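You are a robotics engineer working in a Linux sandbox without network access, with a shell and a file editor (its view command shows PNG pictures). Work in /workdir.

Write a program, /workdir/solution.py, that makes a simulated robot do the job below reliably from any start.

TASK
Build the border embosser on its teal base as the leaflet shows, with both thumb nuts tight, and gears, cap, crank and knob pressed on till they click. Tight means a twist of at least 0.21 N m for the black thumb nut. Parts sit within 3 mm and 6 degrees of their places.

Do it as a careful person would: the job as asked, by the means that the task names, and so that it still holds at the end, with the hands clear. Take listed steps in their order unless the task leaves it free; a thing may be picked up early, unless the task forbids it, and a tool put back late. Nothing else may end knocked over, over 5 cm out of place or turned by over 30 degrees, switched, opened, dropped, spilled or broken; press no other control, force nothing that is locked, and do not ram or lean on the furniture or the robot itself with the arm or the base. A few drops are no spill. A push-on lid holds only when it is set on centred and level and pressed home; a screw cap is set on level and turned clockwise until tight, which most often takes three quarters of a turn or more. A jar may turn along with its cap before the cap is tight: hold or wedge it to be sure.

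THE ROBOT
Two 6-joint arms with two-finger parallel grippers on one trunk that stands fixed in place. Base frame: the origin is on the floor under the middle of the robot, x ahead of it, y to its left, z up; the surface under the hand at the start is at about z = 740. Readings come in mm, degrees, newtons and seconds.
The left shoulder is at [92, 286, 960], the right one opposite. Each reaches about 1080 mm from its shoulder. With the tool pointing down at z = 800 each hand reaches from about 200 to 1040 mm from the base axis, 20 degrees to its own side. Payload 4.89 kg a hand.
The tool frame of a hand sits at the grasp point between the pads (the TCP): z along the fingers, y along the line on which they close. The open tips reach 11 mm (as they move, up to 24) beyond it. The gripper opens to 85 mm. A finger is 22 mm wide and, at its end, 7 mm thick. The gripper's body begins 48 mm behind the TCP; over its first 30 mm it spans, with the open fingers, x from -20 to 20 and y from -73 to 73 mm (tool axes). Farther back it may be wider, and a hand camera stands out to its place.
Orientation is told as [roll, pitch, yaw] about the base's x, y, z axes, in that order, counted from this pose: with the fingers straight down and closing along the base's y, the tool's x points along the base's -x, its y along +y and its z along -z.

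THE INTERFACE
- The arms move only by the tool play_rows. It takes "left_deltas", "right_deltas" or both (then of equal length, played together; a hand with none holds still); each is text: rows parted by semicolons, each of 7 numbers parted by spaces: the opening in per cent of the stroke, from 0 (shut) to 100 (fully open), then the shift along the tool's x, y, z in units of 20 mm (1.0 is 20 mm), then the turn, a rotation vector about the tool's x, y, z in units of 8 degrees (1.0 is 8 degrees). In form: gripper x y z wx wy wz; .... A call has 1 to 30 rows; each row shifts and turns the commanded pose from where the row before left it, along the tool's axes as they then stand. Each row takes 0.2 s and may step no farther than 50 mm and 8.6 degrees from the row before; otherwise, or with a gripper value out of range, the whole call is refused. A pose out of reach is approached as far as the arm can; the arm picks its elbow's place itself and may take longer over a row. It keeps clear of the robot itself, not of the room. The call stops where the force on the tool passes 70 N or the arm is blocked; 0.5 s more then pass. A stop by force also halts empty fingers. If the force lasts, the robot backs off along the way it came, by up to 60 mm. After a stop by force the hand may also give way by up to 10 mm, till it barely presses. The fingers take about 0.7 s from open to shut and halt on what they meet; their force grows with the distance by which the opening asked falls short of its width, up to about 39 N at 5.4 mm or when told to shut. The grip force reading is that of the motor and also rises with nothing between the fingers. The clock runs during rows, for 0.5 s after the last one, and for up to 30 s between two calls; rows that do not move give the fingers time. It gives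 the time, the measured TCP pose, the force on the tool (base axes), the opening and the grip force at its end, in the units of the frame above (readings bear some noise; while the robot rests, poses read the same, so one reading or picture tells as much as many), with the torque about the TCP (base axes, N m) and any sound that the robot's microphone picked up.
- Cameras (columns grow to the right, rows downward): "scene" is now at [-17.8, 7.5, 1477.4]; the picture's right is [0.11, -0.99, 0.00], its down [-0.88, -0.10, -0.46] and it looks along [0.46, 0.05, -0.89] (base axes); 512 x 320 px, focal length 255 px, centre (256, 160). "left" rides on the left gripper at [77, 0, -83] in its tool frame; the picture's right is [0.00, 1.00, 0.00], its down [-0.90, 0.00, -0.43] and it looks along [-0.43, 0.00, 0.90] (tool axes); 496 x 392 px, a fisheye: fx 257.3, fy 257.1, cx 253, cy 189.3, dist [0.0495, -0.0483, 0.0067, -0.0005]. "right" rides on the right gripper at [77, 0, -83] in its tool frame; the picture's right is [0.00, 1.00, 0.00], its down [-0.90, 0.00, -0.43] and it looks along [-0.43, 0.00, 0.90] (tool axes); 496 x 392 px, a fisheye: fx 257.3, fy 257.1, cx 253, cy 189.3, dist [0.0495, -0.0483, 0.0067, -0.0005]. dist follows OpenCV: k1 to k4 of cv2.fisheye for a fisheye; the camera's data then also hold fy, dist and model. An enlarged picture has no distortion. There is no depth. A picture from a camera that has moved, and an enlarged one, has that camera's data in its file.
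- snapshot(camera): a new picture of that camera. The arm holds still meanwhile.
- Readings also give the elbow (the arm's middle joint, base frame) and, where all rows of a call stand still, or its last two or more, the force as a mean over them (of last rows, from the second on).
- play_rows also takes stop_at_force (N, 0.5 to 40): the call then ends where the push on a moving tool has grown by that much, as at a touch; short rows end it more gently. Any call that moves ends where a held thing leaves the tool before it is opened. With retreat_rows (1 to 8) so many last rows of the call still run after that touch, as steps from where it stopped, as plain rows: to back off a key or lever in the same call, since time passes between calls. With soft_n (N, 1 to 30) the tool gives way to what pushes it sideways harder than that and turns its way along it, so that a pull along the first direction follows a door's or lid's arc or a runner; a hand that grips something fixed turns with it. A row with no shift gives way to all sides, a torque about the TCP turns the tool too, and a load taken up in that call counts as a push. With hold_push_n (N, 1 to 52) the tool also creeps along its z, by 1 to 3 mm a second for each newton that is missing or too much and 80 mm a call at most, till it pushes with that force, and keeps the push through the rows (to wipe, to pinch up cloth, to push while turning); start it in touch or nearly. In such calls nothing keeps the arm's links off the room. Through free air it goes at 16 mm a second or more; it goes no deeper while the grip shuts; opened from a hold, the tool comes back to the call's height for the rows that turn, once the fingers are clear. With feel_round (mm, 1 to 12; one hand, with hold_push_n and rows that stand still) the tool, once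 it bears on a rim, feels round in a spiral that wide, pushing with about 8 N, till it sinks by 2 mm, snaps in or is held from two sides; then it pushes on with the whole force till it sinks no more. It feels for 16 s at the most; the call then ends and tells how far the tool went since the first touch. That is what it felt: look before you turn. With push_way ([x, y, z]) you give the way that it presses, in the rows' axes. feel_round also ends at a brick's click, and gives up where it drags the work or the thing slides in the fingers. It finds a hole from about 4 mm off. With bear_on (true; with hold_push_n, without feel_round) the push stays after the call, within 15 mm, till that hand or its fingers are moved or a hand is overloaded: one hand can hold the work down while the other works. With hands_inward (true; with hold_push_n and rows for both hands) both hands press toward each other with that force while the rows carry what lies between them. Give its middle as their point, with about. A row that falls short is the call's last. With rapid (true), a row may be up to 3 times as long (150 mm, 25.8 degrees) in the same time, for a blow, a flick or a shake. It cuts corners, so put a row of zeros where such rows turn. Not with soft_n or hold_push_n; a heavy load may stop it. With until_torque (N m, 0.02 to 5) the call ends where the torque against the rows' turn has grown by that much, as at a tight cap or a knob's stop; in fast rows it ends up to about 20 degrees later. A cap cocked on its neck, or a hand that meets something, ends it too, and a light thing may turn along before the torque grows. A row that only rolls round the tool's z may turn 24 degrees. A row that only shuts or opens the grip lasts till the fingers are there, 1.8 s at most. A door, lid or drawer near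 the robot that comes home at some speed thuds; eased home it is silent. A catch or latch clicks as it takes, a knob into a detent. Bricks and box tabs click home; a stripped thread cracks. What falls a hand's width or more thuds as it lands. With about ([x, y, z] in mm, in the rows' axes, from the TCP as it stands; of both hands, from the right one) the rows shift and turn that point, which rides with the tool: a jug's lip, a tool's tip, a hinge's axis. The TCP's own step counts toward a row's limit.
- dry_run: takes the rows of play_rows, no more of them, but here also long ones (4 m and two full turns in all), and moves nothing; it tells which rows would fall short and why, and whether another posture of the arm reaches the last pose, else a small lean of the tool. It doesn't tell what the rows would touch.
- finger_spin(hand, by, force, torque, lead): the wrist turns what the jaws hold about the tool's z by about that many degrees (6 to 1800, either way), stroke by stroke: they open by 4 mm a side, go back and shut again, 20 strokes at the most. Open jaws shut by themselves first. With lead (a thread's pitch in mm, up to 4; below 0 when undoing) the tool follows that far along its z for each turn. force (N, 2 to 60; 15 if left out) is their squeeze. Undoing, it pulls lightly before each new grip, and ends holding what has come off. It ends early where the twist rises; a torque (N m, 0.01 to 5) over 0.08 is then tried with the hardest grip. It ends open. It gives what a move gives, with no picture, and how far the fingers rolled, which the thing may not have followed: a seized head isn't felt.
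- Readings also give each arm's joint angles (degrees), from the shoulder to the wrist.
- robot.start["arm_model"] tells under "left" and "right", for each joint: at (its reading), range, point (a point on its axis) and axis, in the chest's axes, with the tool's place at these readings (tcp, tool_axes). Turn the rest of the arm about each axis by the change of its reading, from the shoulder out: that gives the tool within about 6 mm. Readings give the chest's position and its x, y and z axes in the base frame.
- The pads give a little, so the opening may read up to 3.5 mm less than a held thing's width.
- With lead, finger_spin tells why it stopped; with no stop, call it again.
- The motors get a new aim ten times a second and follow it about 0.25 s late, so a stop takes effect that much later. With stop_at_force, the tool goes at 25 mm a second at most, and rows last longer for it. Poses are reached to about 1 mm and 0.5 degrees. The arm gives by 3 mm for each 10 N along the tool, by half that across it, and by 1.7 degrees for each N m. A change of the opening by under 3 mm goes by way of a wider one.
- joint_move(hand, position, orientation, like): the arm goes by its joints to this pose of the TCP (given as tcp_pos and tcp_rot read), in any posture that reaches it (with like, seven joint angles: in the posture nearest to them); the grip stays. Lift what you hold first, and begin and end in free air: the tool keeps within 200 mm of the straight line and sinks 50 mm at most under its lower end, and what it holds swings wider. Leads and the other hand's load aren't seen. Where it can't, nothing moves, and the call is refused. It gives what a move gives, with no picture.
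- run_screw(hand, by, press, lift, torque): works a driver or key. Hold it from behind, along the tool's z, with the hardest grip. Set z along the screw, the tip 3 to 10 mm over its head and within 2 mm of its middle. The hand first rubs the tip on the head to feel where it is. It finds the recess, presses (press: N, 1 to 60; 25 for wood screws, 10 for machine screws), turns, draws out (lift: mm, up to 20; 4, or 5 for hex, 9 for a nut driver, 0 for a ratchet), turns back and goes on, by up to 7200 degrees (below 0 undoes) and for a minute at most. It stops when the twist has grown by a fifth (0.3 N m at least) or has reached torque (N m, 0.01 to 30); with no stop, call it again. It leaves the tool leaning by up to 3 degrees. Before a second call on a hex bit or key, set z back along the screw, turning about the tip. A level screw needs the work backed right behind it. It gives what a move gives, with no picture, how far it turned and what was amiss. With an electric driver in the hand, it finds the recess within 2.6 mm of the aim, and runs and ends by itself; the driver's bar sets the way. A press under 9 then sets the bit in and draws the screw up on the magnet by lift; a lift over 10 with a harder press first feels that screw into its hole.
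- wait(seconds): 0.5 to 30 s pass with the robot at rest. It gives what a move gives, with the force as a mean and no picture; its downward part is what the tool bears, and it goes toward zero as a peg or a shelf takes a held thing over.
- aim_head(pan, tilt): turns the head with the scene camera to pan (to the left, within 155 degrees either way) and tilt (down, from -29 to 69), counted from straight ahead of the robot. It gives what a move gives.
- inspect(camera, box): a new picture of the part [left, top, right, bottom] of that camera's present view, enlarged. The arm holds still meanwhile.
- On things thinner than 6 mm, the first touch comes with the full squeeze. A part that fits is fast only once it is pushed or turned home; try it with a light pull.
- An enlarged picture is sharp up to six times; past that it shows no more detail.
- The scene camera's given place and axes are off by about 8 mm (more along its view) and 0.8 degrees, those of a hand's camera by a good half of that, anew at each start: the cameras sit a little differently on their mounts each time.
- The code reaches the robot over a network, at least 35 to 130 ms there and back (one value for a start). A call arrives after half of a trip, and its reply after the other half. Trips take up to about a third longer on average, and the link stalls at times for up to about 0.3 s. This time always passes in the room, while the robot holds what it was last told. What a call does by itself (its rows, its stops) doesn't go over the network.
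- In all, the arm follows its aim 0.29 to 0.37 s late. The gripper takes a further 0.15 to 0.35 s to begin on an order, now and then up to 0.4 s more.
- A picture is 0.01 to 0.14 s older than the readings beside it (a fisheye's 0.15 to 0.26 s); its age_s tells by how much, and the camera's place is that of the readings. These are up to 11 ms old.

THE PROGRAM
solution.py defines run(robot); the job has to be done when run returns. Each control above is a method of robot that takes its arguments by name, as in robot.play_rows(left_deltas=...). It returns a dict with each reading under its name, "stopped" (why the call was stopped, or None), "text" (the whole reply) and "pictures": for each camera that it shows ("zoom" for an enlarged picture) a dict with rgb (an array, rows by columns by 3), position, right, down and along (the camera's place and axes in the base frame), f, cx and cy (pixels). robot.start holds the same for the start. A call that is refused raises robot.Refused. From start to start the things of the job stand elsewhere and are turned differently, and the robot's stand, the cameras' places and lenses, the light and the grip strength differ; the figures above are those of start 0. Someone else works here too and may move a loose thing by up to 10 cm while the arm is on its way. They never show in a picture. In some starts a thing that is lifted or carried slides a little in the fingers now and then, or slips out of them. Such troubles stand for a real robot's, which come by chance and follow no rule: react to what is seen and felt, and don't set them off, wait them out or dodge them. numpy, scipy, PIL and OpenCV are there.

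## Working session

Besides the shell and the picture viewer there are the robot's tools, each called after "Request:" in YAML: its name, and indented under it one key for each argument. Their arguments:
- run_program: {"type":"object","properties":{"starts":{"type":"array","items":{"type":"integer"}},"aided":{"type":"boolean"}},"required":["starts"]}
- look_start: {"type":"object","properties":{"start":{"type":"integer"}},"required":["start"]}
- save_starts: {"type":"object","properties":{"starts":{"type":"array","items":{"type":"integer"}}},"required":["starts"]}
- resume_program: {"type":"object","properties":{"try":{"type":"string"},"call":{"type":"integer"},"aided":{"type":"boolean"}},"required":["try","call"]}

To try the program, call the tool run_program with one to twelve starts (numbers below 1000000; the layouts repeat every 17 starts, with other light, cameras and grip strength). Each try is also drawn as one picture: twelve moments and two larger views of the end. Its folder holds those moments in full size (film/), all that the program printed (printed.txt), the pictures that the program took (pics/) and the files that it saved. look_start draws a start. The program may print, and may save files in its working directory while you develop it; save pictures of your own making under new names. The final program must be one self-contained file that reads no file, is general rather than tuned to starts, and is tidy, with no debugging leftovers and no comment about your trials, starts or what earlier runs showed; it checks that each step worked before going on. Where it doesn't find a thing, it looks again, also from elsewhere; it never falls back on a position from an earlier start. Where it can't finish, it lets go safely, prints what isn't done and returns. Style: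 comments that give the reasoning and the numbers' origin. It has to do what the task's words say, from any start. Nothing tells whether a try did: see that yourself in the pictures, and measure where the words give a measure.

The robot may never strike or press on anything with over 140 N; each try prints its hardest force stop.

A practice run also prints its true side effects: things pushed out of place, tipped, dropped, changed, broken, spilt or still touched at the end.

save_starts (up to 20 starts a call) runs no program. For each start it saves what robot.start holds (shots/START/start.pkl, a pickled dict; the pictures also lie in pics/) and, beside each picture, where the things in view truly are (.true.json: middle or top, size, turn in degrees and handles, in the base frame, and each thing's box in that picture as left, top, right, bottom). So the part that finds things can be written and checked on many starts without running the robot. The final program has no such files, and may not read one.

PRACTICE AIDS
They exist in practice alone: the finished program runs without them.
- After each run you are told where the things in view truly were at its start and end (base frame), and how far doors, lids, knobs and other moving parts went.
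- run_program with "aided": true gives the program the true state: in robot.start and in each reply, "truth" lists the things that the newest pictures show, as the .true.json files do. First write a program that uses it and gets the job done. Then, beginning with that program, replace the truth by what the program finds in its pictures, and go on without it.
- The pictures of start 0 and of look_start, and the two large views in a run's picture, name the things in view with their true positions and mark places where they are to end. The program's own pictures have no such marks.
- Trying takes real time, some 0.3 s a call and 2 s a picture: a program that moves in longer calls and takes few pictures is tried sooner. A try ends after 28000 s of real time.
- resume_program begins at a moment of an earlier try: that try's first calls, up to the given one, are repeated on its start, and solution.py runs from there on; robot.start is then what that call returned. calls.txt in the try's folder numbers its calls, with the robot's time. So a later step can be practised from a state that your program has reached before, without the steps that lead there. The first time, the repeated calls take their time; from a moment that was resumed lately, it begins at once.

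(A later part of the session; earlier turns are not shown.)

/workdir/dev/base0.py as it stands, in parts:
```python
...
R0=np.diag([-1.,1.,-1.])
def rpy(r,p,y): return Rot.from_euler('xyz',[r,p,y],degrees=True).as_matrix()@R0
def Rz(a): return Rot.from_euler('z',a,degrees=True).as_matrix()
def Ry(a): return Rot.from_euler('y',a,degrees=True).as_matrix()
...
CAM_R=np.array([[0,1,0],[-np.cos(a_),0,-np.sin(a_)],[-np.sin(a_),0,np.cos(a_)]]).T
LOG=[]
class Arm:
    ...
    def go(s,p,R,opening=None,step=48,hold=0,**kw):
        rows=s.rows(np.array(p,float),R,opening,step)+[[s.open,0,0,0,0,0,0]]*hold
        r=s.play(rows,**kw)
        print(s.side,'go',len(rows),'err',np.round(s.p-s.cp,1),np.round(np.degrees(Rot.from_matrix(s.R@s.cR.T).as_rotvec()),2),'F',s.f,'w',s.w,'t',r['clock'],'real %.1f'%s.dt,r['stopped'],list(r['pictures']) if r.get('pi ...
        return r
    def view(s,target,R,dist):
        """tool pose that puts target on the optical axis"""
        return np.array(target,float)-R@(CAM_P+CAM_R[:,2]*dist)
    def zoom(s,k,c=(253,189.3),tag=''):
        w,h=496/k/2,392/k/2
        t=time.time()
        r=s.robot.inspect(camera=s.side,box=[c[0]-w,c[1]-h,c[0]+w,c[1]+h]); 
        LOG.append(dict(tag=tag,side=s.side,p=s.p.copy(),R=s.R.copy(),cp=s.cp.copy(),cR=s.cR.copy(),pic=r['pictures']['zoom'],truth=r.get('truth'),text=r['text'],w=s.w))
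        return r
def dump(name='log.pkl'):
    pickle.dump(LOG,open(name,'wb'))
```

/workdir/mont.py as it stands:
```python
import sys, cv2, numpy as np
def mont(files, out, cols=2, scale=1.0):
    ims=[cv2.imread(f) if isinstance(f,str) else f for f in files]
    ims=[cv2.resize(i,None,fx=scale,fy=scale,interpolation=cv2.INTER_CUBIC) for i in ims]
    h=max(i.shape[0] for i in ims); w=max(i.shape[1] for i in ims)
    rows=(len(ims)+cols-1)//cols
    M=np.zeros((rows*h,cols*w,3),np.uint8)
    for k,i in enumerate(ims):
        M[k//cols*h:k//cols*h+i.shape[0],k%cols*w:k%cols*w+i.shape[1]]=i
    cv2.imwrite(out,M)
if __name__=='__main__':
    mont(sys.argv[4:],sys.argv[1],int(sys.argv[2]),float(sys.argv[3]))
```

```bash
cd /workdir; cat runs/005_start0/printed.txt | head -64 | sed 's/ None None//' | cut -c1-130
```

```text
  wait [0. 0. 0.] [0.0, 0.0, 0.0] [ 0.6 -0.3  0.1] cam [ 0.  -0.8  0.1]
  wait [0. 0. 0.] [0.0, 0.0, 0.0] [-0.2  0.4 -0.5] cam [ 0.  -0.8  0.1]
left go 9 err [-0.6 -0.2 -0.8] [ 0.2 -0.1  0. ] F [-0.1 -1.   0.6] w 85.0 t 4.8 real 2.5
  wait [-0.1  0.3 -0.8] [0.0, 0.0, 0.0] [-0.6 -1.  -0.1] cam [-0.1 -0.3 -0.3]
  wait [-0.1  0.3 -0.8] [0.0, 0.0, 0.0] [-0.3  0.5 -0.5] cam [-0.1 -0.3 -0.3]
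  wait [-0.1  0.3 -0.8] [0.0, 0.0, 0.0] [ 0.9 -0.1 -0.3] cam [-0.1 -0.3 -0.3]
left go 1 err [-0.1  0.2 -0.8] [0. 0. 0.] F [-0.4 -0.5  0.5] w 85.0 t 10.7 real 0.9
  wait [-0.1  0.3 -0.8] [0.0, 0.0, 0.0] [ 0.6  0.2 -0.1] cam [-0.1 -0.3 -0.3]
left go 1 err [-0.4  0.3 -0.8] [0. 0. 0.] F [-0.2  0.3  0.2] w 85.0 t 12.7 real 0.5
  wait [-0.4  0.3 -0.8] [0.0, 0.0, 0.0] [ 0.3 -0.3  1. ] cam [-0.4 -0.3 -0.3]
left go 1 err [ 0.2  0.7 -0.8] [0. 0. 0.] F [-0.4 -0.2 -0.1] w 85.0 t 14.8 real 0.4
  wait [ 0.2  0.7 -0.8] [0.0, 0.0, 0.0] [-0.4 -0.1 -0.3] cam [ 0.3 -0.3 -0.5]
left go 1 err [0.3 0.5 0.1] [0. 0. 0.] F [ 0.1 -0.7  0.4] w 85.0 t 16.9 real 0.4
  wait [0.3 0.6 0.1] [0.0, 0.0, 0.0] [-0.3  0.8  0.5] cam [ 0.2 -0.3  0.8]
left go 5 err [-0.6  0.3 -1. ] [-0.3  0.   0. ] F [-0.1  0.2 -0.4] w 85.0 t 19.7 real 0.8
  wait [-0.3  0.2 -0.8] [0.0, 0.0, 0.0] [ 0.4 -0.1  0. ] cam [-0.2 -1.  -0.2]
  wait [-0.3  0.2 -0.8] [0.0, 0.0, 0.0] [ 0.5 -0.2 -0.4] cam [-0.2 -1.  -0.2]
  wait [-0.3  0.2 -0.8] [0.0, 0.0, 0.0] [ 0.4  0.2 -0.2] cam [-0.2 -1.  -0.2]
left go 1 err [-0.3  0.2 -0.8] [0. 0. 0.] F [0.5 0.2 0.2] w 85.0 t 25.6 real 0.5
  wait [-0.3  0.2 -0.8] [0.0, 0.0, 0.0] [-0.1  0.2 -0.4] cam [-0.2 -1.  -0.2]
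left go 1 err [-0.6  0.2 -0.8] [0. 0. 0.] F [ 0.  -0.3 -0.3] w 85.0 t 27.7 real 0.5
  wait [-0.6  0.2 -0.8] [0.0, 0.0, 0.0] [ 0.1 -0.5  0.4] cam [-0.5 -1.  -0.2]
left go 1 err [ 0.1  0.3 -1. ] [0. 0. 0.] F [-0.6  0.5  0.7] w 85.0 t 29.7 real 0.4
  wait [ 0.   0.3 -1. ] [0.0, 0.0, 0.0] [-0.9 -0.2 -0.5] cam [ 0.1 -0.4 -0.4]
left go 1 err [0.1 0.2 0.3] [0. 0. 0.] F [-0.4 -0.5 -0.2] w 85.0 t 31.8 real 0.4
  wait [0.  0.2 0.3] [0.0, 0.0, 0.0] [ 0.   0.6 -0.9] cam [ 0.2 -0.5  0.3]
left go 5 err [-2.5 -0.3 -0.7] [ 0.3 -0.1  0. ] F [ 0.8  0.2 -0.2] w 85.0 t 34.7 real 0.7
  wait [-2.1 -0.2 -0.6] [0.0, 0.0, 0.0] [-0.9 -1.1  0. ] cam [-2.2 -0.9 -0.1]
  wait [-2.1 -0.2 -0.6] [0.0, 0.0, 0.0] [0.4 0.7 0. ] cam [-2.2 -0.9 -0.2]
  wait [-2.1 -0.2 -0.6] [0.0, 0.0, 0.0] [-0.4  0.3  0.9] cam [-2.2 -0.9 -0.2]
left go 1 err [-2.1 -0.2 -0.6] [0. 0. 0.] F [ 0.   0.8 -0.4] w 85.0 t 40.5 real 0.4
  wait [-2.1 -0.2 -0.6] [0.0, 0.0, 0.0] [ 0.7 -0.1 -0.1] cam [-2.2 -0.9 -0.2]
left go 1 err [-1.5  0.  -0.6] [0. 0. 0.] F [-0.8  0.4 -0.6] w 85.0 t 42.6 real 0.5
  wait [-1.6  0.  -0.6] [0.0, 0.0, 0.0] [ 0.   0.1 -0.8] cam [-1.1 -0.9 -0.2]
left go 1 err [-1.   0.1 -0.7] [0. 0. 0.] F [ 0.1  0.  -0.2] w 85.0 t 44.7 real 0.4
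  wait [-1.1  0.1 -0.7] [0.0, 0.0, 0.0] [ 0.5 -0.4 -0.5] cam [-0.9 -0.7 -0.1]
left go 1 err [-0.7  0.   0.3] [0. 0. 0.] F [-0.2 -0.1  0.3] w 85.0 t 46.7 real 0.4
  wait [-0.8  0.   0.5] [0.0, 0.0, 0.0] [-0.5 -0.4 -0.2] cam [-0.9 -0.7  0.6]
left go 5 err [ 2.7  0.5 -1.6] [-0.3  0.   0. ] F [0.  0.3 0.2] w 85.0 t 49.6 real 0.7
left go 5 err [ 1.7  2.4 -2.1] [0.3 0.  0. ] F [-0.1 -0.1  0.5] w 85.0 t 51.3 real 0.7
left go 5 err [-1.5  1.4  0.7] [-0.3  0.   0. ] F [0.2 0.2 0.3] w 85.0 t 53.0 real 1.0
left go 5 err [ 0.3  1.6 -0.5] [0.3 0.  0. ] F [ 0.   0.4 -0.4] w 85.0 t 54.7 real 0.7
left go 5 err [ 0.3 -2.  -0.9] [-0.3 -0.1 -0. ] F [ 0.4  0.  -0.1] w 85.0 t 56.4 real 0.7
left go 5 err [-0.9 -0.9 -0.4] [0.3 0.  0. ] F [-0.1 -0.4 -0.2] w 85.0 t 58.1 real 1.0
left go 5 err [ 3.1  0.4 -0.8] [-0.3 -0.1 -0. ] F [ 0.1 -0.2  0.2] w 85.0 t 59.8 real 0.6
left go 5 err [ 0.2  0.6 -1. ] [0.3 0.  0. ] F [0.2 0.4 0.8] w 85.0 t 61.5 real 0.6
  wait [ 0.5  0.8 -0.9] [0.0, 0.0, 0.0] [ 0.3  0.1 -0.1] cam [ 0.6  0.1 -0.5]
  wait [ 0.5  0.8 -0.9] [0.0, 0.0, 0.0] [ 0.5  0.  -0.6] cam [ 0.6  0.1 -0.5]
left go 1 err [ 0.5  0.8 -0.9] [0. 0. 0.] F [ 0.  -0.6 -0.9] w 68.4 t 65.1 real 0.5
0.0
left go 1 err [ 0.5  0.8 -0.9] [0. 0. 0.] F [ 0.5 -0.3 -0.2] w 51.0 t 66.4 real 0.5
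0.0
left go 1 err [ 0.5  0.8 -0.9] [0. 0. 0.] F [ 0.1  0.1 -0.6] w 34.9 t 67.7 real 0.5
0.0
left go 1 err [ 0.5  0.8 -0.9] [0. 0. 0.] F [ 0.2 -0.3  0.4] w 17.3 t 69.0 real 0.7
0.0
left go 1 err [ 0.5  0.8 -0.9] [0. 0. 0.] F [-0.6 -0.2  0.1] w 8.5 t 70.1 real 0.4
0.1
left go 1 err [ 0.5  0.8 -0.9] [0. 0. 0.] F [ 0.5 -0.1 -0.2] w 0.0 t 71.4 real 0.6
31.7
left go 1 err [ 0.5  0.8 -0.9] [0. 0. 0.] F [-1.   0.4 -1.3] w 8.0 t 73.1 real 0.6
0.2
left go 1 err [ 0.5  0.8 -0.9] [0. 0. 0.] F [-0.3  0.1 -0.4] w 16.8 t 74.6 real 0.8
0.1
```

```bash
cd /workdir; sed -i 's/^        print(s.side,.go.*$/        if r["stopped"] or np.linalg.norm(s.p-s.cp)>6: print(s.side,"go err",np.round(s.p-s.cp,1),r["stopped"],r["text"][-300:])/' dev/base0.py; cat dev/base0.py > solution.py; cat >> solution.py <<'EOF'
def run(robot):
    np.set_printoptions(suppress=True,precision=2,linewidth=200)
    L=Arm(robot,'left'); Q=Arm(robot,'right')
    B=np.array([424,80,765.])
    Q.go([450,-450,1050],R0)
    def look(A,name,c,views,k,d=230):
        for yaw,pitch in views:
            R=Rz(yaw)@Ry(pitch)@R0
            A.go(A.view(c,R,d),R,hold=1); A.zoom(k,tag=name)
    L.go([450,300,1000],R0)
    look(L,'base',B,((0,0),(0,25),(-60,0),(-120,0),(-60,10),(60,0),(0,-25)),2.2,280)
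    look(L,'basec',B,((0,25),),4.5,230)
    look(L,'post',[424,146,850],((0,-30),),5,200)
    look(L,'bridge',[297,80,765],((0,25),(0,-10),(-60,0)),2.2,260)
    V=((0,25),(0,-30))
    look(L,'knob',[320,243,770],V,5,220)
    look(L,'gear',[258,232,759],V,5,220)
    look(L,'cap',[208,182,746],V,6,220)
    look(L,'bush',[211,59,747],((0,25),(0,-35)),6,220)
    look(L,'spacer',[251,47,777],V,5,240)
    look(L,'black',[531,166,755],((0,10),(0,-10)),3.5,260)
    look(L,'brass',[366,415,795],((0,15),(-60,-30)),3.5,280)
    look(L,'guide',[436,450,764],((0,25),(-10,-30),(-90,-30)),5,240)
    look(L,'nut',[206,345,749],((-30,25),(-60,-20)),5,220)
    look(L,'board',[380,280,751],((0,25),(-50,0)),1.2,350)
    look(L,'leaf',[600,180,850],((0,-20),(-50,-10)),1.0,400)
    L.go([450,450,1050],R0)
    look(Q,'base',B,((0,0),(0,25),(60,0),(120,0),(60,10),(-60,0),(0,-25)),2.2,280)
    look(Q,'crank',[369,-259,759],((0,25),(35,-30),(110,-30)),4,240)
    look(Q,'nutl',[514,-99,754],((0,15),(70,-10)),5,230)
    look(Q,'board',[380,-120,751],((0,25),(50,0)),1.2,350)
    # the left gripper, seen by the head and the other hand
    Q.go([400,-330,1000],Rz(90)@Ry(-60)@R0)
    for yaw,o in ((0,100),(0,25),(90,25),(90,100)):
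        L.go([400,50,1000],Rz(yaw)@R0,o,hold=4); Q.zoom(1.2,tag='grip'); LOG[-1]['other']=(L.p.copy(),L.R.copy(),L.w)
    for o in (100,60,30,15,0):
        L.go([400,50,1000],Rz(90)@R0,o,hold=4); L.zoom(2.2,c=(253,270),tag='fingers')
    dump()
EOF
```

```text
(no output)
```

Request:
run_program:
  starts: [0]

```text
start 0: the program crashed; ended at 87 s after 70 calls; force stops 0; side effects: none; picture: runs/006_start0/film.png
truly, at the start (base frame, mm): bronze bush middle [507.0, 404.0, 748.0], turned 169.0 degrees; bronze bush middle [251.0, -59.0, 758.0], turned -64.0 degrees; bronze bush middle [211.0, 59.0, 747.0], turned -14.0 degrees; bronze bush middle [197.0, -159.0, 747.0], turned -167.0 degrees; brass pattern roller middle [366.0, 415.0, 795.0], turned -118.0 degrees; black pressure roller middle [531.0, 166.0, 755.0], turned 4.0 degrees; white strip guide middle [436.0, 450.0, 764.0], turned -95.0 degrees; spacer tube middle [516.0, 295.0, 766.0], turned -156.0 degrees; white strip guide middle [397.0, -75.0, 775.0], turned 91.0 degrees; spacer tube middle [251.0, 47.0, 777.0], turned -71.0 degrees; teal bridge plate middle [297.0, 80.0, 764.0], turned -90.0 degrees; black thumb nut middle [514.0, -99.0, 754.0], turned 76.0 degrees; orange gear middle [428.0, -225.0, 759.0], turned -94.0 degrees; yellow gear middle [258.0, 232.0, 759.0], turned 15.0 degrees; black spindle cap middle [208.0, 182.0, 746.0], turned 63.0 degrees; silver crank middle [369.0, -259.0, 759.0], turned 125.0 degrees
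truly, at the end (base frame, mm): bronze bush middle [507.0, 404.0, 748.0], turned 169.0 degrees; bronze bush middle [251.0, -59.0, 758.0], turned -64.0 degrees; bronze bush middle [211.0, 59.0, 747.0], turned -14.0 degrees; bronze bush middle [197.0, -159.0, 747.0], turned -167.0 degrees; brass pattern roller middle [298.0, 421.0, 756.0], turned -91.0 degrees; black pressure roller middle [531.0, 166.0, 755.0], turned 4.0 degrees; white strip guide middle [436.0, 450.0, 764.0], turned -95.0 degrees; spacer tube middle [516.0, 295.0, 766.0], turned -156.0 degrees; white strip guide middle [397.0, -75.0, 775.0], turned 91.0 degrees; spacer tube middle [251.0, 47.0, 777.0], turned -71.0 degrees; teal bridge plate middle [297.0, 80.0, 764.0], turned -90.0 degrees; black thumb nut middle [206.0, 345.0, 749.0], turned -80.0 degrees; black thumb nut middle [514.0, -99.0, 754.0], turned 76.0 degrees; orange gear middle [428.0, -225.0, 759.0], turned -94.0 degrees; yellow gear middle [258.0, 232.0, 759.0], turned 15.0 degrees; black spindle cap middle [208.0, 182.0, 746.0], turned 63.0 degrees
46.3, -365.2, 1366.8]
left joints allow a turn about the tool's z of: [140.0, -200.0]
chest position: [-0.0, 0.0, 960.0]
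chest axes: [[1.0, 0.0, 0.0], [0.0, 1.0, -0.0001], [0.0, 0.0001, 1.0]]
head pan, tilt: [6.3, 62.5]
left go err [ 58.9 -25.   19.3] None ight_joint angles: [-24.3, -16.1, 0.0, 117.4, 101.3, 90.0, -24.3]
right_elbow: [-46.3, -365.2, 1366.8]
left joints allow a turn about the tool's z of: [100.0, -240.0]
chest position: [-0.0, 0.0, 960.0]
chest axes: [[1.0, 0.0001, 0.0], [-0.0001, 1.0, 0.0], [0.0, 0.0, 1.0]]
head pan, tilt: [6.3, 62.5]
left go err [ 108.5    1.6 -157.7] None 90.0, -24.3]
right_elbow: [-46.3, -365.2, 1366.8]
left joints allow a turn about the tool's z of: [190.0, -150.0]
the left wrist leant on something, up to 15 N
chest position: [-0.0, 0.0, 960.0]
chest axes: [[1.0, -0.0001, 0.0001], [0.0001, 1.0, 0.0], [-0.0001, 0.0, 1.0]]
head pan, tilt: [6.3, 62.5]
left go err [ 111.4  -15.6 -100.1] None int angles: [-24.3, -16.1, 0.0, 117.4, 101.2, 90.0, -24.3]
right_elbow: [-46.3, -365.2, 1366.8]
left joints allow a turn about the tool's z of: [130.0, -210.0]
chest position: [-0.0, 0.0, 960.0]
chest axes: [[1.0, 0.0001, -0.0001], [-0.0001, 1.0, 0.0], [0.0001, 0.0, 1.0]]
head pan, tilt: [6.3, 62.5]
left go err [ 161.6   -9.7 -201.1] None ight_joint angles: [-24.3, -16.1, 0.0, 117.4, 101.3, 90.0, -24.3]
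right_elbow: [-46.3, -365.2, 1366.8]
left joints allow a turn about the tool's z of: [200.0, -150.0]
chest position: [-0.0, 0.0, 960.0]
chest axes: [[1.0, -0.0001, 0.0], [0.0001, 1.0, 0.0], [0.0, 0.0, 1.0]]
head pan, tilt: [6.3, 62.5]
Traceback (most recent call last):
  File "solution.py", line 73, in run
    look(L,'leaf',[600,180,850],((0,-20),(-50,-10)),1.0,400)
    ~~~~^^^^^^^^^^^^^^^^^^^^^^^^^^^^^^^^^^^^^^^^^^^^^^^^^^^^
  File "solution.py", line 56, in look
    A.go(A.view(c,R,d),R,hold=1); A.zoom(k,tag=name)
                                  ~~~~~~^^^^^^^^^^^^
  File "solution.py", line 43, in zoom
    r=s.robot.inspect(camera=s.side,box=[c[0]-w,c[1]-h,c[0]+w,c[1]+h]);
Refused: -6.699999999999989 is not a number from 0 to 392
```

```bash
cd /workdir; python3 -c "
import pickle,cv2
from mont import mont
L=pickle.load(open('runs/006_start0/log.pkl','rb'))
print([(i,e['tag']) for i,e in enumerate(L)])
ims=[]
for i,e in enumerate(L):
    im=e['pic']['rgb'][:,:,::-1].copy(); cv2.putText(im,str(i),(5,30),0,1,(255,0,255),2); ims.append(im)
sel=[i for i,e in enumerate(L) if e['tag'] not in('base','board','leaf','grip','fingers','bridge')]
mont([ims[i] for i in sel],'tmp/a.png',6,0.66)
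sel=[i for i,e in enumerate(L) if e['tag'] in('board','leaf','grip','fingers')]
mont([ims[i] for i in sel],'tmp/b.png',5,0.7)
"
```

```text
Traceback (most recent call last):
  File "<string>", line 4, in <module>
    L=pickle.load(open('runs/006_start0/log.pkl','rb'))
                  ~~~~^^^^^^^^^^^^^^^^^^^^^^^^^^^^^^^^
FileNotFoundError: [Errno 2] No such file or directory: 'runs/006_start0/log.pkl'
```

View /workdir/tmp/a.png

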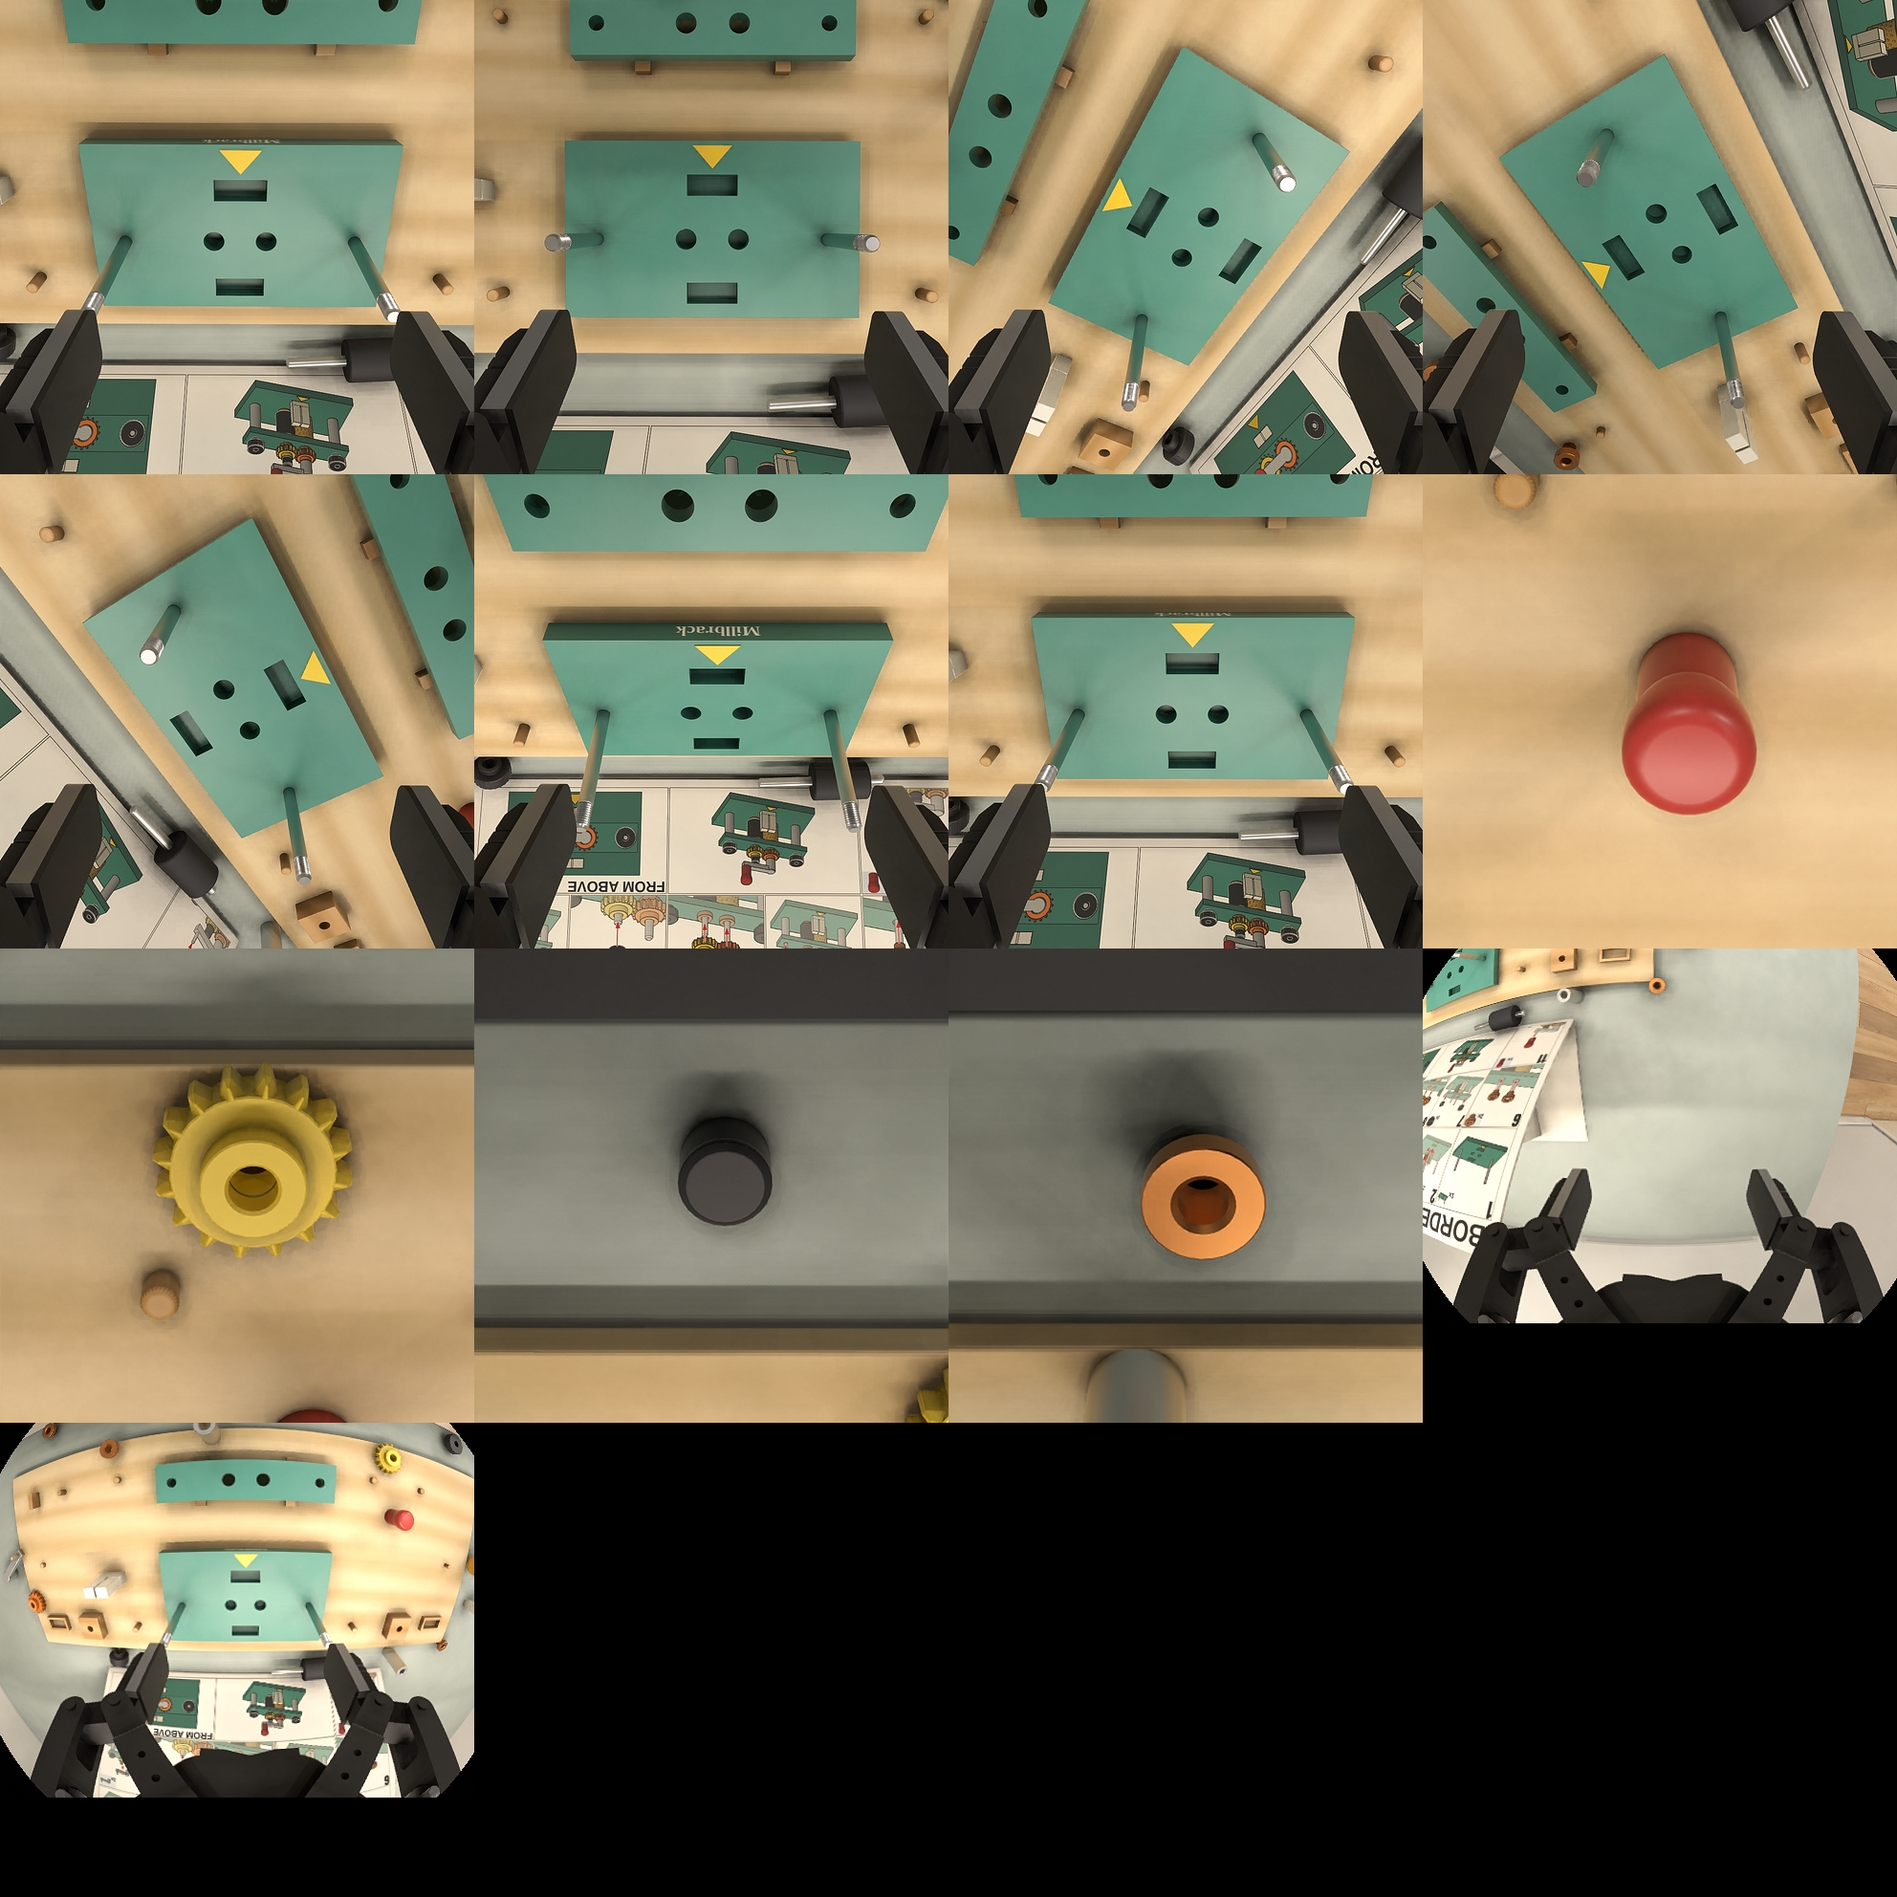

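View /workdir/tmp/b.png

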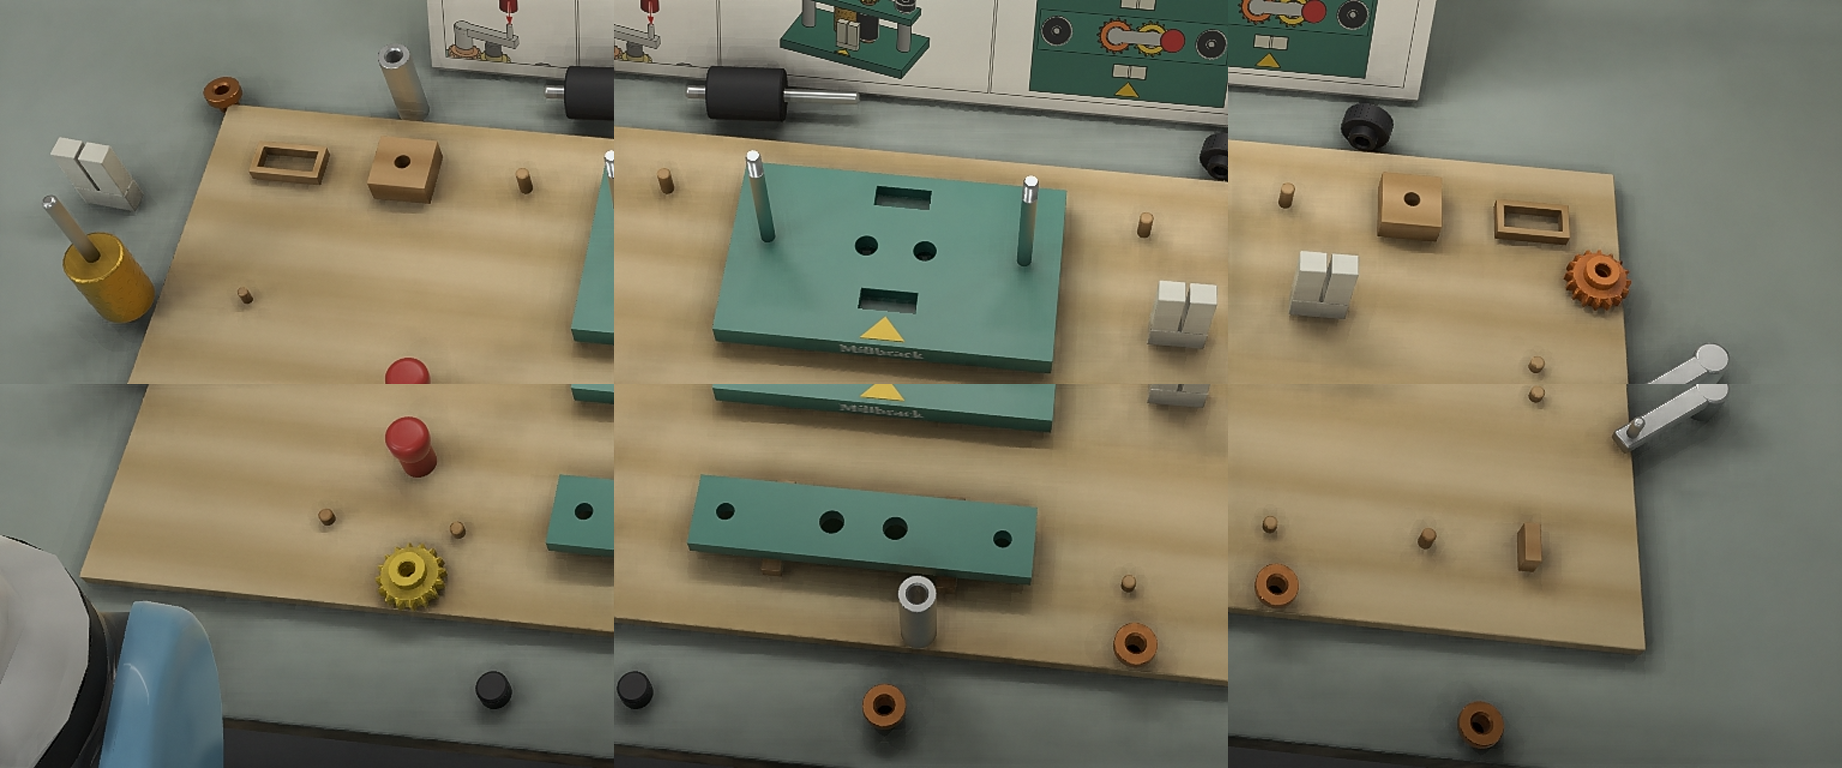

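```bash
cd /workdir; rm tmp/a.png tmp/b.png
cat >> dev/base0.py <<'EOF'
def ik(side,p,R):
    s=1 if side=='left' else -1
    O=np.array([60,420*s,960.]); z=R[:,2]; W=p-242*z-O; rho=np.hypot(W[0],W[1])
    if rho<160: return None
    az=np.arctan2(W[1],W[0])-np.arcsin(-134*s/rho); n=np.array([-np.sin(az),np.cos(az),0]); u=np.array([np.cos(az),np.sin(az),0])
    a=np.cross(z,n); 
    if np.linalg.norm(a)<0.25: return None
    a/=np.linalg.norm(a); P=W-100*a; r,h=P@u,P[2]; D=np.hypot(r,h)
    c=(D*D-425**2-392.2**2)/(2*425*392.2)
    if c>0.99 or c<np.cos(np.radians(158)): return None
    e=np.arccos(c); q2=np.arctan2(r,h)-np.arctan2(392.2*np.sin(e),425+392.2*np.cos(e))
    q5=q2+e+np.arctan2(a[2],a@u)
    q6=np.arccos(-s*z@n); b=np.cross(z,a)
    q7=np.arctan2(R[:,0]@b,-R[:,0]@a)
    return np.degrees([-s*az,q2,e,q5,q6,q7])
EOF
python3 -c "
import sys,pickle; sys.path.insert(0,'dev'); from base0 import *
np.set_printoptions(suppress=True,precision=1)
for k in (0,1,5):
  s=pickle.load(open(f'shots/{k}/start.pkl','rb'))
  for a in('left','right'): print(ik(a,np.array(s[a+'_tcp_pos']),rpy(*s[a+'_tcp_rot'])),s[a+'_joint angles'],s['arm_model'][a]['point'][0])
"; grep -n "go err" runs/006_start0/printed.txt | cut -c1-60; sed -n 1,8p runs/006_start0/printed.txt
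```

```text
[-13.4  11.9  98.9 110.9  90.  -13.4] [-13.4, 12.0, 0.0, 98.9, 110.9, 90.0, -13.4] [60.0, 420.0, 0.0]
[ 13.   23.3  81.2 104.5  90.  -13. ] [13.0, 23.3, 0.0, 81.2, 104.5, 90.0, 13.0] [60.0, -420.0, 0.0]
[17.1  8.3 90.4 98.8 90.  17.1] [17.1, 8.3, 0.0, 90.4, 98.8, 90.0, 17.2] [60.0, 420.0, 0.0]
[-18.    0.  105.9 105.9  90.   18. ] [-18.0, 0.1, 0.0, 105.8, 105.8, 90.0, -18.0] [60.0, -420.0, 0.0]
[ 18.4  10.6  93.2 103.8  90.   18.5] [18.4, 10.6, 0.0, 93.2, 103.9, 90.0, 18.4] [60.0, 420.0, 0.0]
[ -5.7  19.2  83.4 102.7  90.2   5.8] [-5.7, 19.2, 0.0, 83.3, 102.6, 90.2, -5.8] [60.0, -420.0, 0.0]
1:left go err [32.3 -0.1  5.5] None int angles: [-24.3, -16.
7:left go err [30.7  0.2 -6.8] None int angles: [-24.3, -16.
13:left go err [37.   1.6 23.1] None les: [-24.2, -16.1, 0.0
19:left go err [36.8 -0.6  3.6] None oint angles: [-24.3, -1
25:left go err [34.7  0.7 40.2] None : 0.0
32:left go err [37.5  0.7  1.4] None int angles: [-24.3, -16
38:left go err [34.5  0.7 42.7] None ight_joint angles: [-24
44:left go err [ 51.3   0.8 -14.1] None int angles: [-24.3, 
50:left go err [46.7  1.  29.5] None : 0.3
57:left go err [ 37.3   3.6 -98.5] None ight_joint angles: [
63:left go err [ 35.6   2.9 -76.1] None int angles: [-24.3, 
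69:left go err [ 63.7   0.5 -47.7] None int angles: [-24.3, 
75:left go err [ 52.3   0.4 -22.5] None oint angles: [-24.3,
81:left go err [ 34.1  -0.4 -78.4] None int angles: [-24.3, 
87:left go err [ 31.4   0.6 -35.4] None int angles: [-24.3, 
93:left go err [ 27.1  -0.1 -67.3] None right_joint angles: 
99:left go err [35.7  2.1  4.7] None ight_joint angles: [-24
105:left go err [ 58.9 -25.   19.3] None ight_joint angles: 
111:left go err [ 108.5    1.6 -157.7] None 90.0, -24.3]
118:left go err [ 111.4  -15.6 -100.1] None int angles: [-24
124:left go err [ 161.6   -9.7 -201.1] None ight_joint angle
left go err [32.3 -0.1  5.5] None int angles: [-24.3, -16.1, 0.0, 117.4, 101.2, 90.0, -24.3]
right_elbow: [-46.3, -365.2, 1366.8]
left joints allow a turn about the tool's z of: [180.0, -160.0]
chest position: [-0.0, 0.0, 960.0]
chest axes: [[1.0, 0.0001, -0.0001], [-0.0001, 1.0, 0.0], [0.0001, 0.0, 1.0]]
head pan, tilt: [6.3, 62.5]
left go err [30.7  0.2 -6.8] None int angles: [-24.3, -16.1, 0.0, 117.4, 101.3, 90.0, -24.3]
right_elbow: [-46.3, -365.2, 1366.8]
```

```bash
cd /workdir; python3 -c "
import glob,cv2
from mont import mont
F=sorted(glob.glob('runs/006_start0/pics/*zoom.png')); print(len(F))
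ims=[]
for i,f in enumerate(F):
    im=cv2.imread(f); cv2.putText(im,str(i),(5,30),0,1,(255,0,255),2); ims.append(im)
mont(ims[7:31],'tmp/a.png',6,0.6)
"
```

```text
33
```

View /workdir/tmp/a.png

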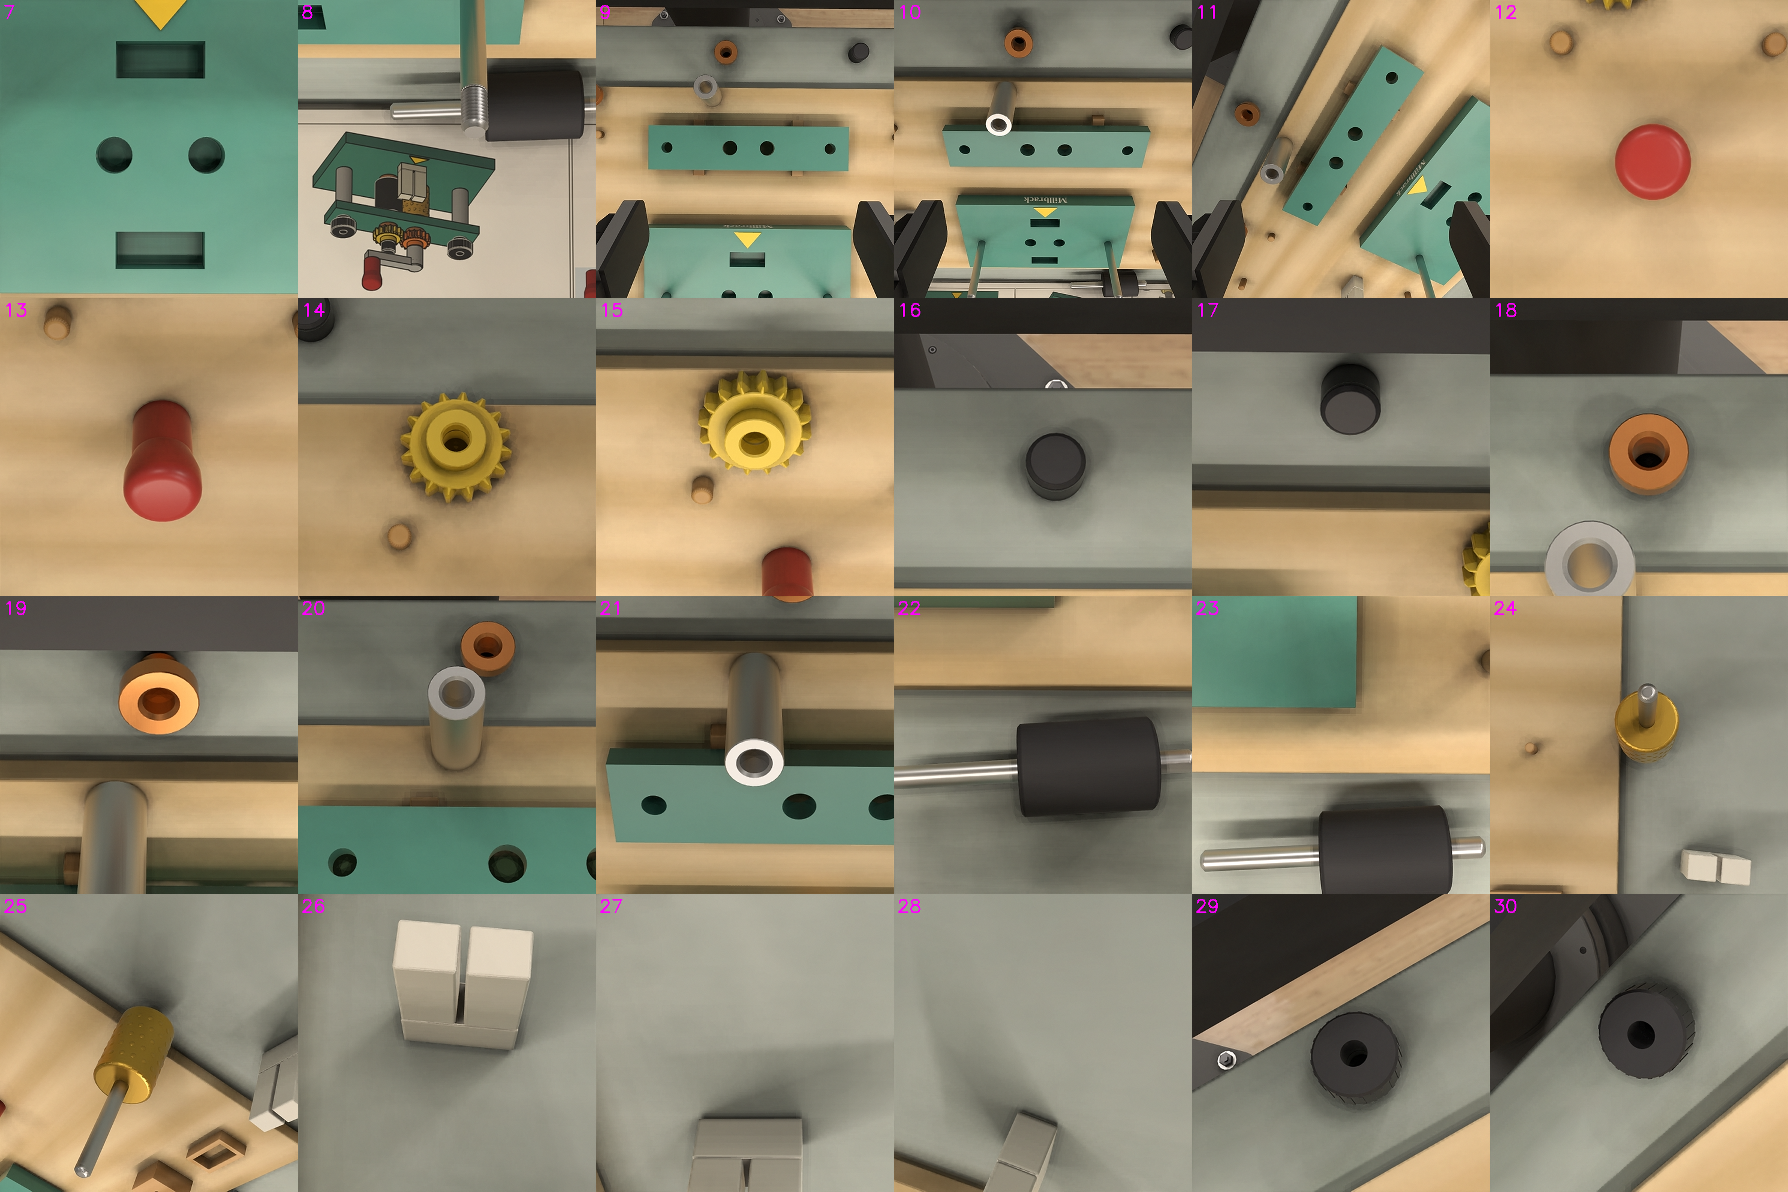

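```bash
cd /workdir; cat > dev/vis0.py <<'EOF'
import numpy as np, cv2, json, glob, pickle
from scipy.spatial.transform import Rotation as Rot
from scipy.optimize import least_squares
from base0 import *
np.set_printoptions(suppress=True,precision=2,linewidth=200)
def loadpic(f):
    d=json.load(open(f[:-4]+'.json')); d['rgb']=cv2.imread(f)[:,:,::-1]; return d
class V:
    def __init__(s,pic,Rt=None):
        s.rgb=pic['rgb']; s.f0=s.f=pic['f']; s.c0=s.c=np.array([pic['cx'],pic['cy']]); s.C0=s.C=np.array(pic['position'],float)
        A=np.array([pic['right'],pic['down'],pic['along']],float).T; u,_,vt=np.linalg.svd(A); s.A0=s.A=u@vt
        s.Rt=s.A0@CAM_R.T if Rt is None else Rt
        s.g=cv2.GaussianBlur(s.rgb.astype(np.float32),(0,0),0.7)
    def cal(s,k):
        s.C=s.C0+s.Rt@k[:3]; s.A=s.Rt@Rot.from_rotvec(np.radians(k[3:6])).as_matrix()@s.Rt.T@s.A0
        s.f=s.f0*(1+k[6]/100) if len(k)>6 else s.f0
        s.c=s.c0+(k[7:9] if len(k)>7 else 0)
        return s
    def pr(s,P):
        q=(np.asarray(P)-s.C)@s.A; return q[...,:2]/q[...,2:]*s.f+s.c
    def ray(s,uv):
        uv=np.asarray(uv,float); d=np.concatenate([(uv-s.c)/s.f,np.ones(uv.shape[:-1]+(1,))],-1)@s.A.T; return d/np.linalg.norm(d,axis=-1,keepdims=True)
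    def onz(s,uv,z):
        d=s.ray(uv); return s.C+d*((z-s.C[2])/d[...,2:])
    def edges(s,P,T,rad):
        uv=s.pr(P); t=s.pr(P+T*0.01)-uv; t/=np.linalg.norm(t,axis=1,keepdims=True); n=np.stack([t[:,1],-t[:,0]],1)
        o=np.arange(-rad-1,rad+1.01,0.5); S=(uv[:,None]+n[:,None]*o[None,:,None]).astype(np.float32)
        I=cv2.remap(s.g,S[...,0],S[...,1],cv2.INTER_LINEAR)
        G=np.linalg.norm(I[:,2:]-I[:,:-2],axis=2); o=o[1:-1]
        W=G*np.exp(-0.5*(o/rad)**2); k=np.clip(W[:,1:-1].argmax(1)+1,1,len(o)-2); i=np.arange(len(P))
        a,b,c=G[i,k-1],G[i,k],G[i,k+1]; d=o[k]+0.5*np.clip(0.5*(a-c)/np.minimum(a-2*b+c,-1e-6),-1,1)
        ok=(b>6)&(uv>rad+2).all(1)&(uv<np.array(s.rgb.shape[1::-1])-rad-3).all(1)
        return uv+n*d[:,None],n,ok
    def ortho(s,org,ex,ey,w,h,res):
        x,y=np.meshgrid(np.arange(-w/2,w/2,res),np.arange(-h/2,h/2,res))
        uv=s.pr(np.array(org)+x[...,None]*np.array(ex)+y[...,None]*np.array(ey)).astype(np.float32)
        return cv2.remap(s.rgb,uv[...,0],uv[...,1],cv2.INTER_CUBIC)
def seg(a,b,n):
    a=np.array(a,float); b=np.array(b,float); t=np.linspace(0.12,0.88,n)[:,None]
    return a+(b-a)*t,np.tile((b-a)/np.linalg.norm(b-a),(n,1))
def circ(c,r,n):
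    a=np.arange(n)*2*np.pi/n; return np.array(c)+r*np.stack([np.cos(a),np.sin(a),0*a],1),np.stack([-np.sin(a),np.cos(a),0*a],1)
def poly(pts,n): return [seg(pts[i],pts[(i+1)%len(pts)],n) for i in range(len(pts))]
def rect(cx,cy,hx,hy,z,n): return poly([(cx-hx,cy-hy,z),(cx+hx,cy-hy,z),(cx+hx,cy+hy,z),(cx-hx,cy+hy,z)],n)
def cat(l): return np.concatenate([a for a,b in l]),np.concatenate([b for a,b in l])
def fit(views,model,x,rads,verbose=True,prior=None):
    """model(x,i,view)->P,T (may calibrate the view)"""
    x=np.array(x,float); x0=x.copy()
    for rad in rads:
        obs=[]
        for i,v in enumerate(views):
            P,T=model(x,i,v); obs.append(v.edges(P,T,rad))
        def res(x,split=False):
            r=[]
            for i,v in enumerate(views):
                P,T=model(x,i,v); q,n,ok=obs[i]; r.append(((v.pr(P)-q)*n).sum(1)[ok])
            if split: return r
            if prior is not None: r.append((x-x0)/prior)
            return np.concatenate(r)
        S=least_squares(res,x,loss='cauchy',f_scale=max(0.3,rad/6),max_nfev=15); x=S.x
    if verbose: print('median px',[round(float(np.median(np.abs(r))),2) for r in res(x,True)])
    return x
def grid(im,res,step=5):
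    im=im.copy(); h,w=im.shape[:2]
    ov=im.copy()
    for k in range(-60,61):
        x=int(round(w/2+k*step/res)); y=int(round(h/2+k*step/res)); c=(0,255,255) if k else (255,0,255)
        cv2.line(ov,(x,0),(x,h),c,1); cv2.line(ov,(0,y),(w,y),c,1)
    return cv2.addWeighted(im,0.8,ov,0.2,0)
EOF
cat > dev/t1.py <<'EOF'
from vis0 import *
F=sorted(glob.glob('../runs/006_start0/pics/*zoom.png'))
vs=[V(loadpic(f)) for f in F[:8]]
# rough base centre from the teal blob
from scipy import ndimage as ni
def feats(v):
    r=v.rgb.astype(int); teal=(r[...,1]>r[...,0]*1.25)&(r[...,2]>r[...,0]*1.05)&(r[...,1]>70)
    yel=(r[...,0]>170)&(r[...,1]>140)&(r[...,2]<r[...,1]*0.55)&(r[...,1]>r[...,0]*.75)
    l,n=ni.label(ni.binary_opening(yel,iterations=2)); k=np.argmax(np.bincount(l.ravel())[1:])+1
    return np.array(ni.center_of_mass(l==k))[::-1]
for v in vs[:7]: print(v.onz(feats(v),765))
v=vs[1]
im=v.ortho([424,80,765],[0,1,0],[1,0,0],200,130,0.2); cv2.imwrite('../tmp/a.png',grid(im,0.2,10)[:,:,::-1])
EOF
cd dev; python3 t1.py
```

```text
[375.58  82.19 765.  ]
[373.36  82.23 765.  ]
[378.21  81.4  765.  ]
[379.3   78.97 765.  ]
[377.83  82.24 765.  ]
[372.98  80.2  765.  ]
[377.24  81.96 765.  ]
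```

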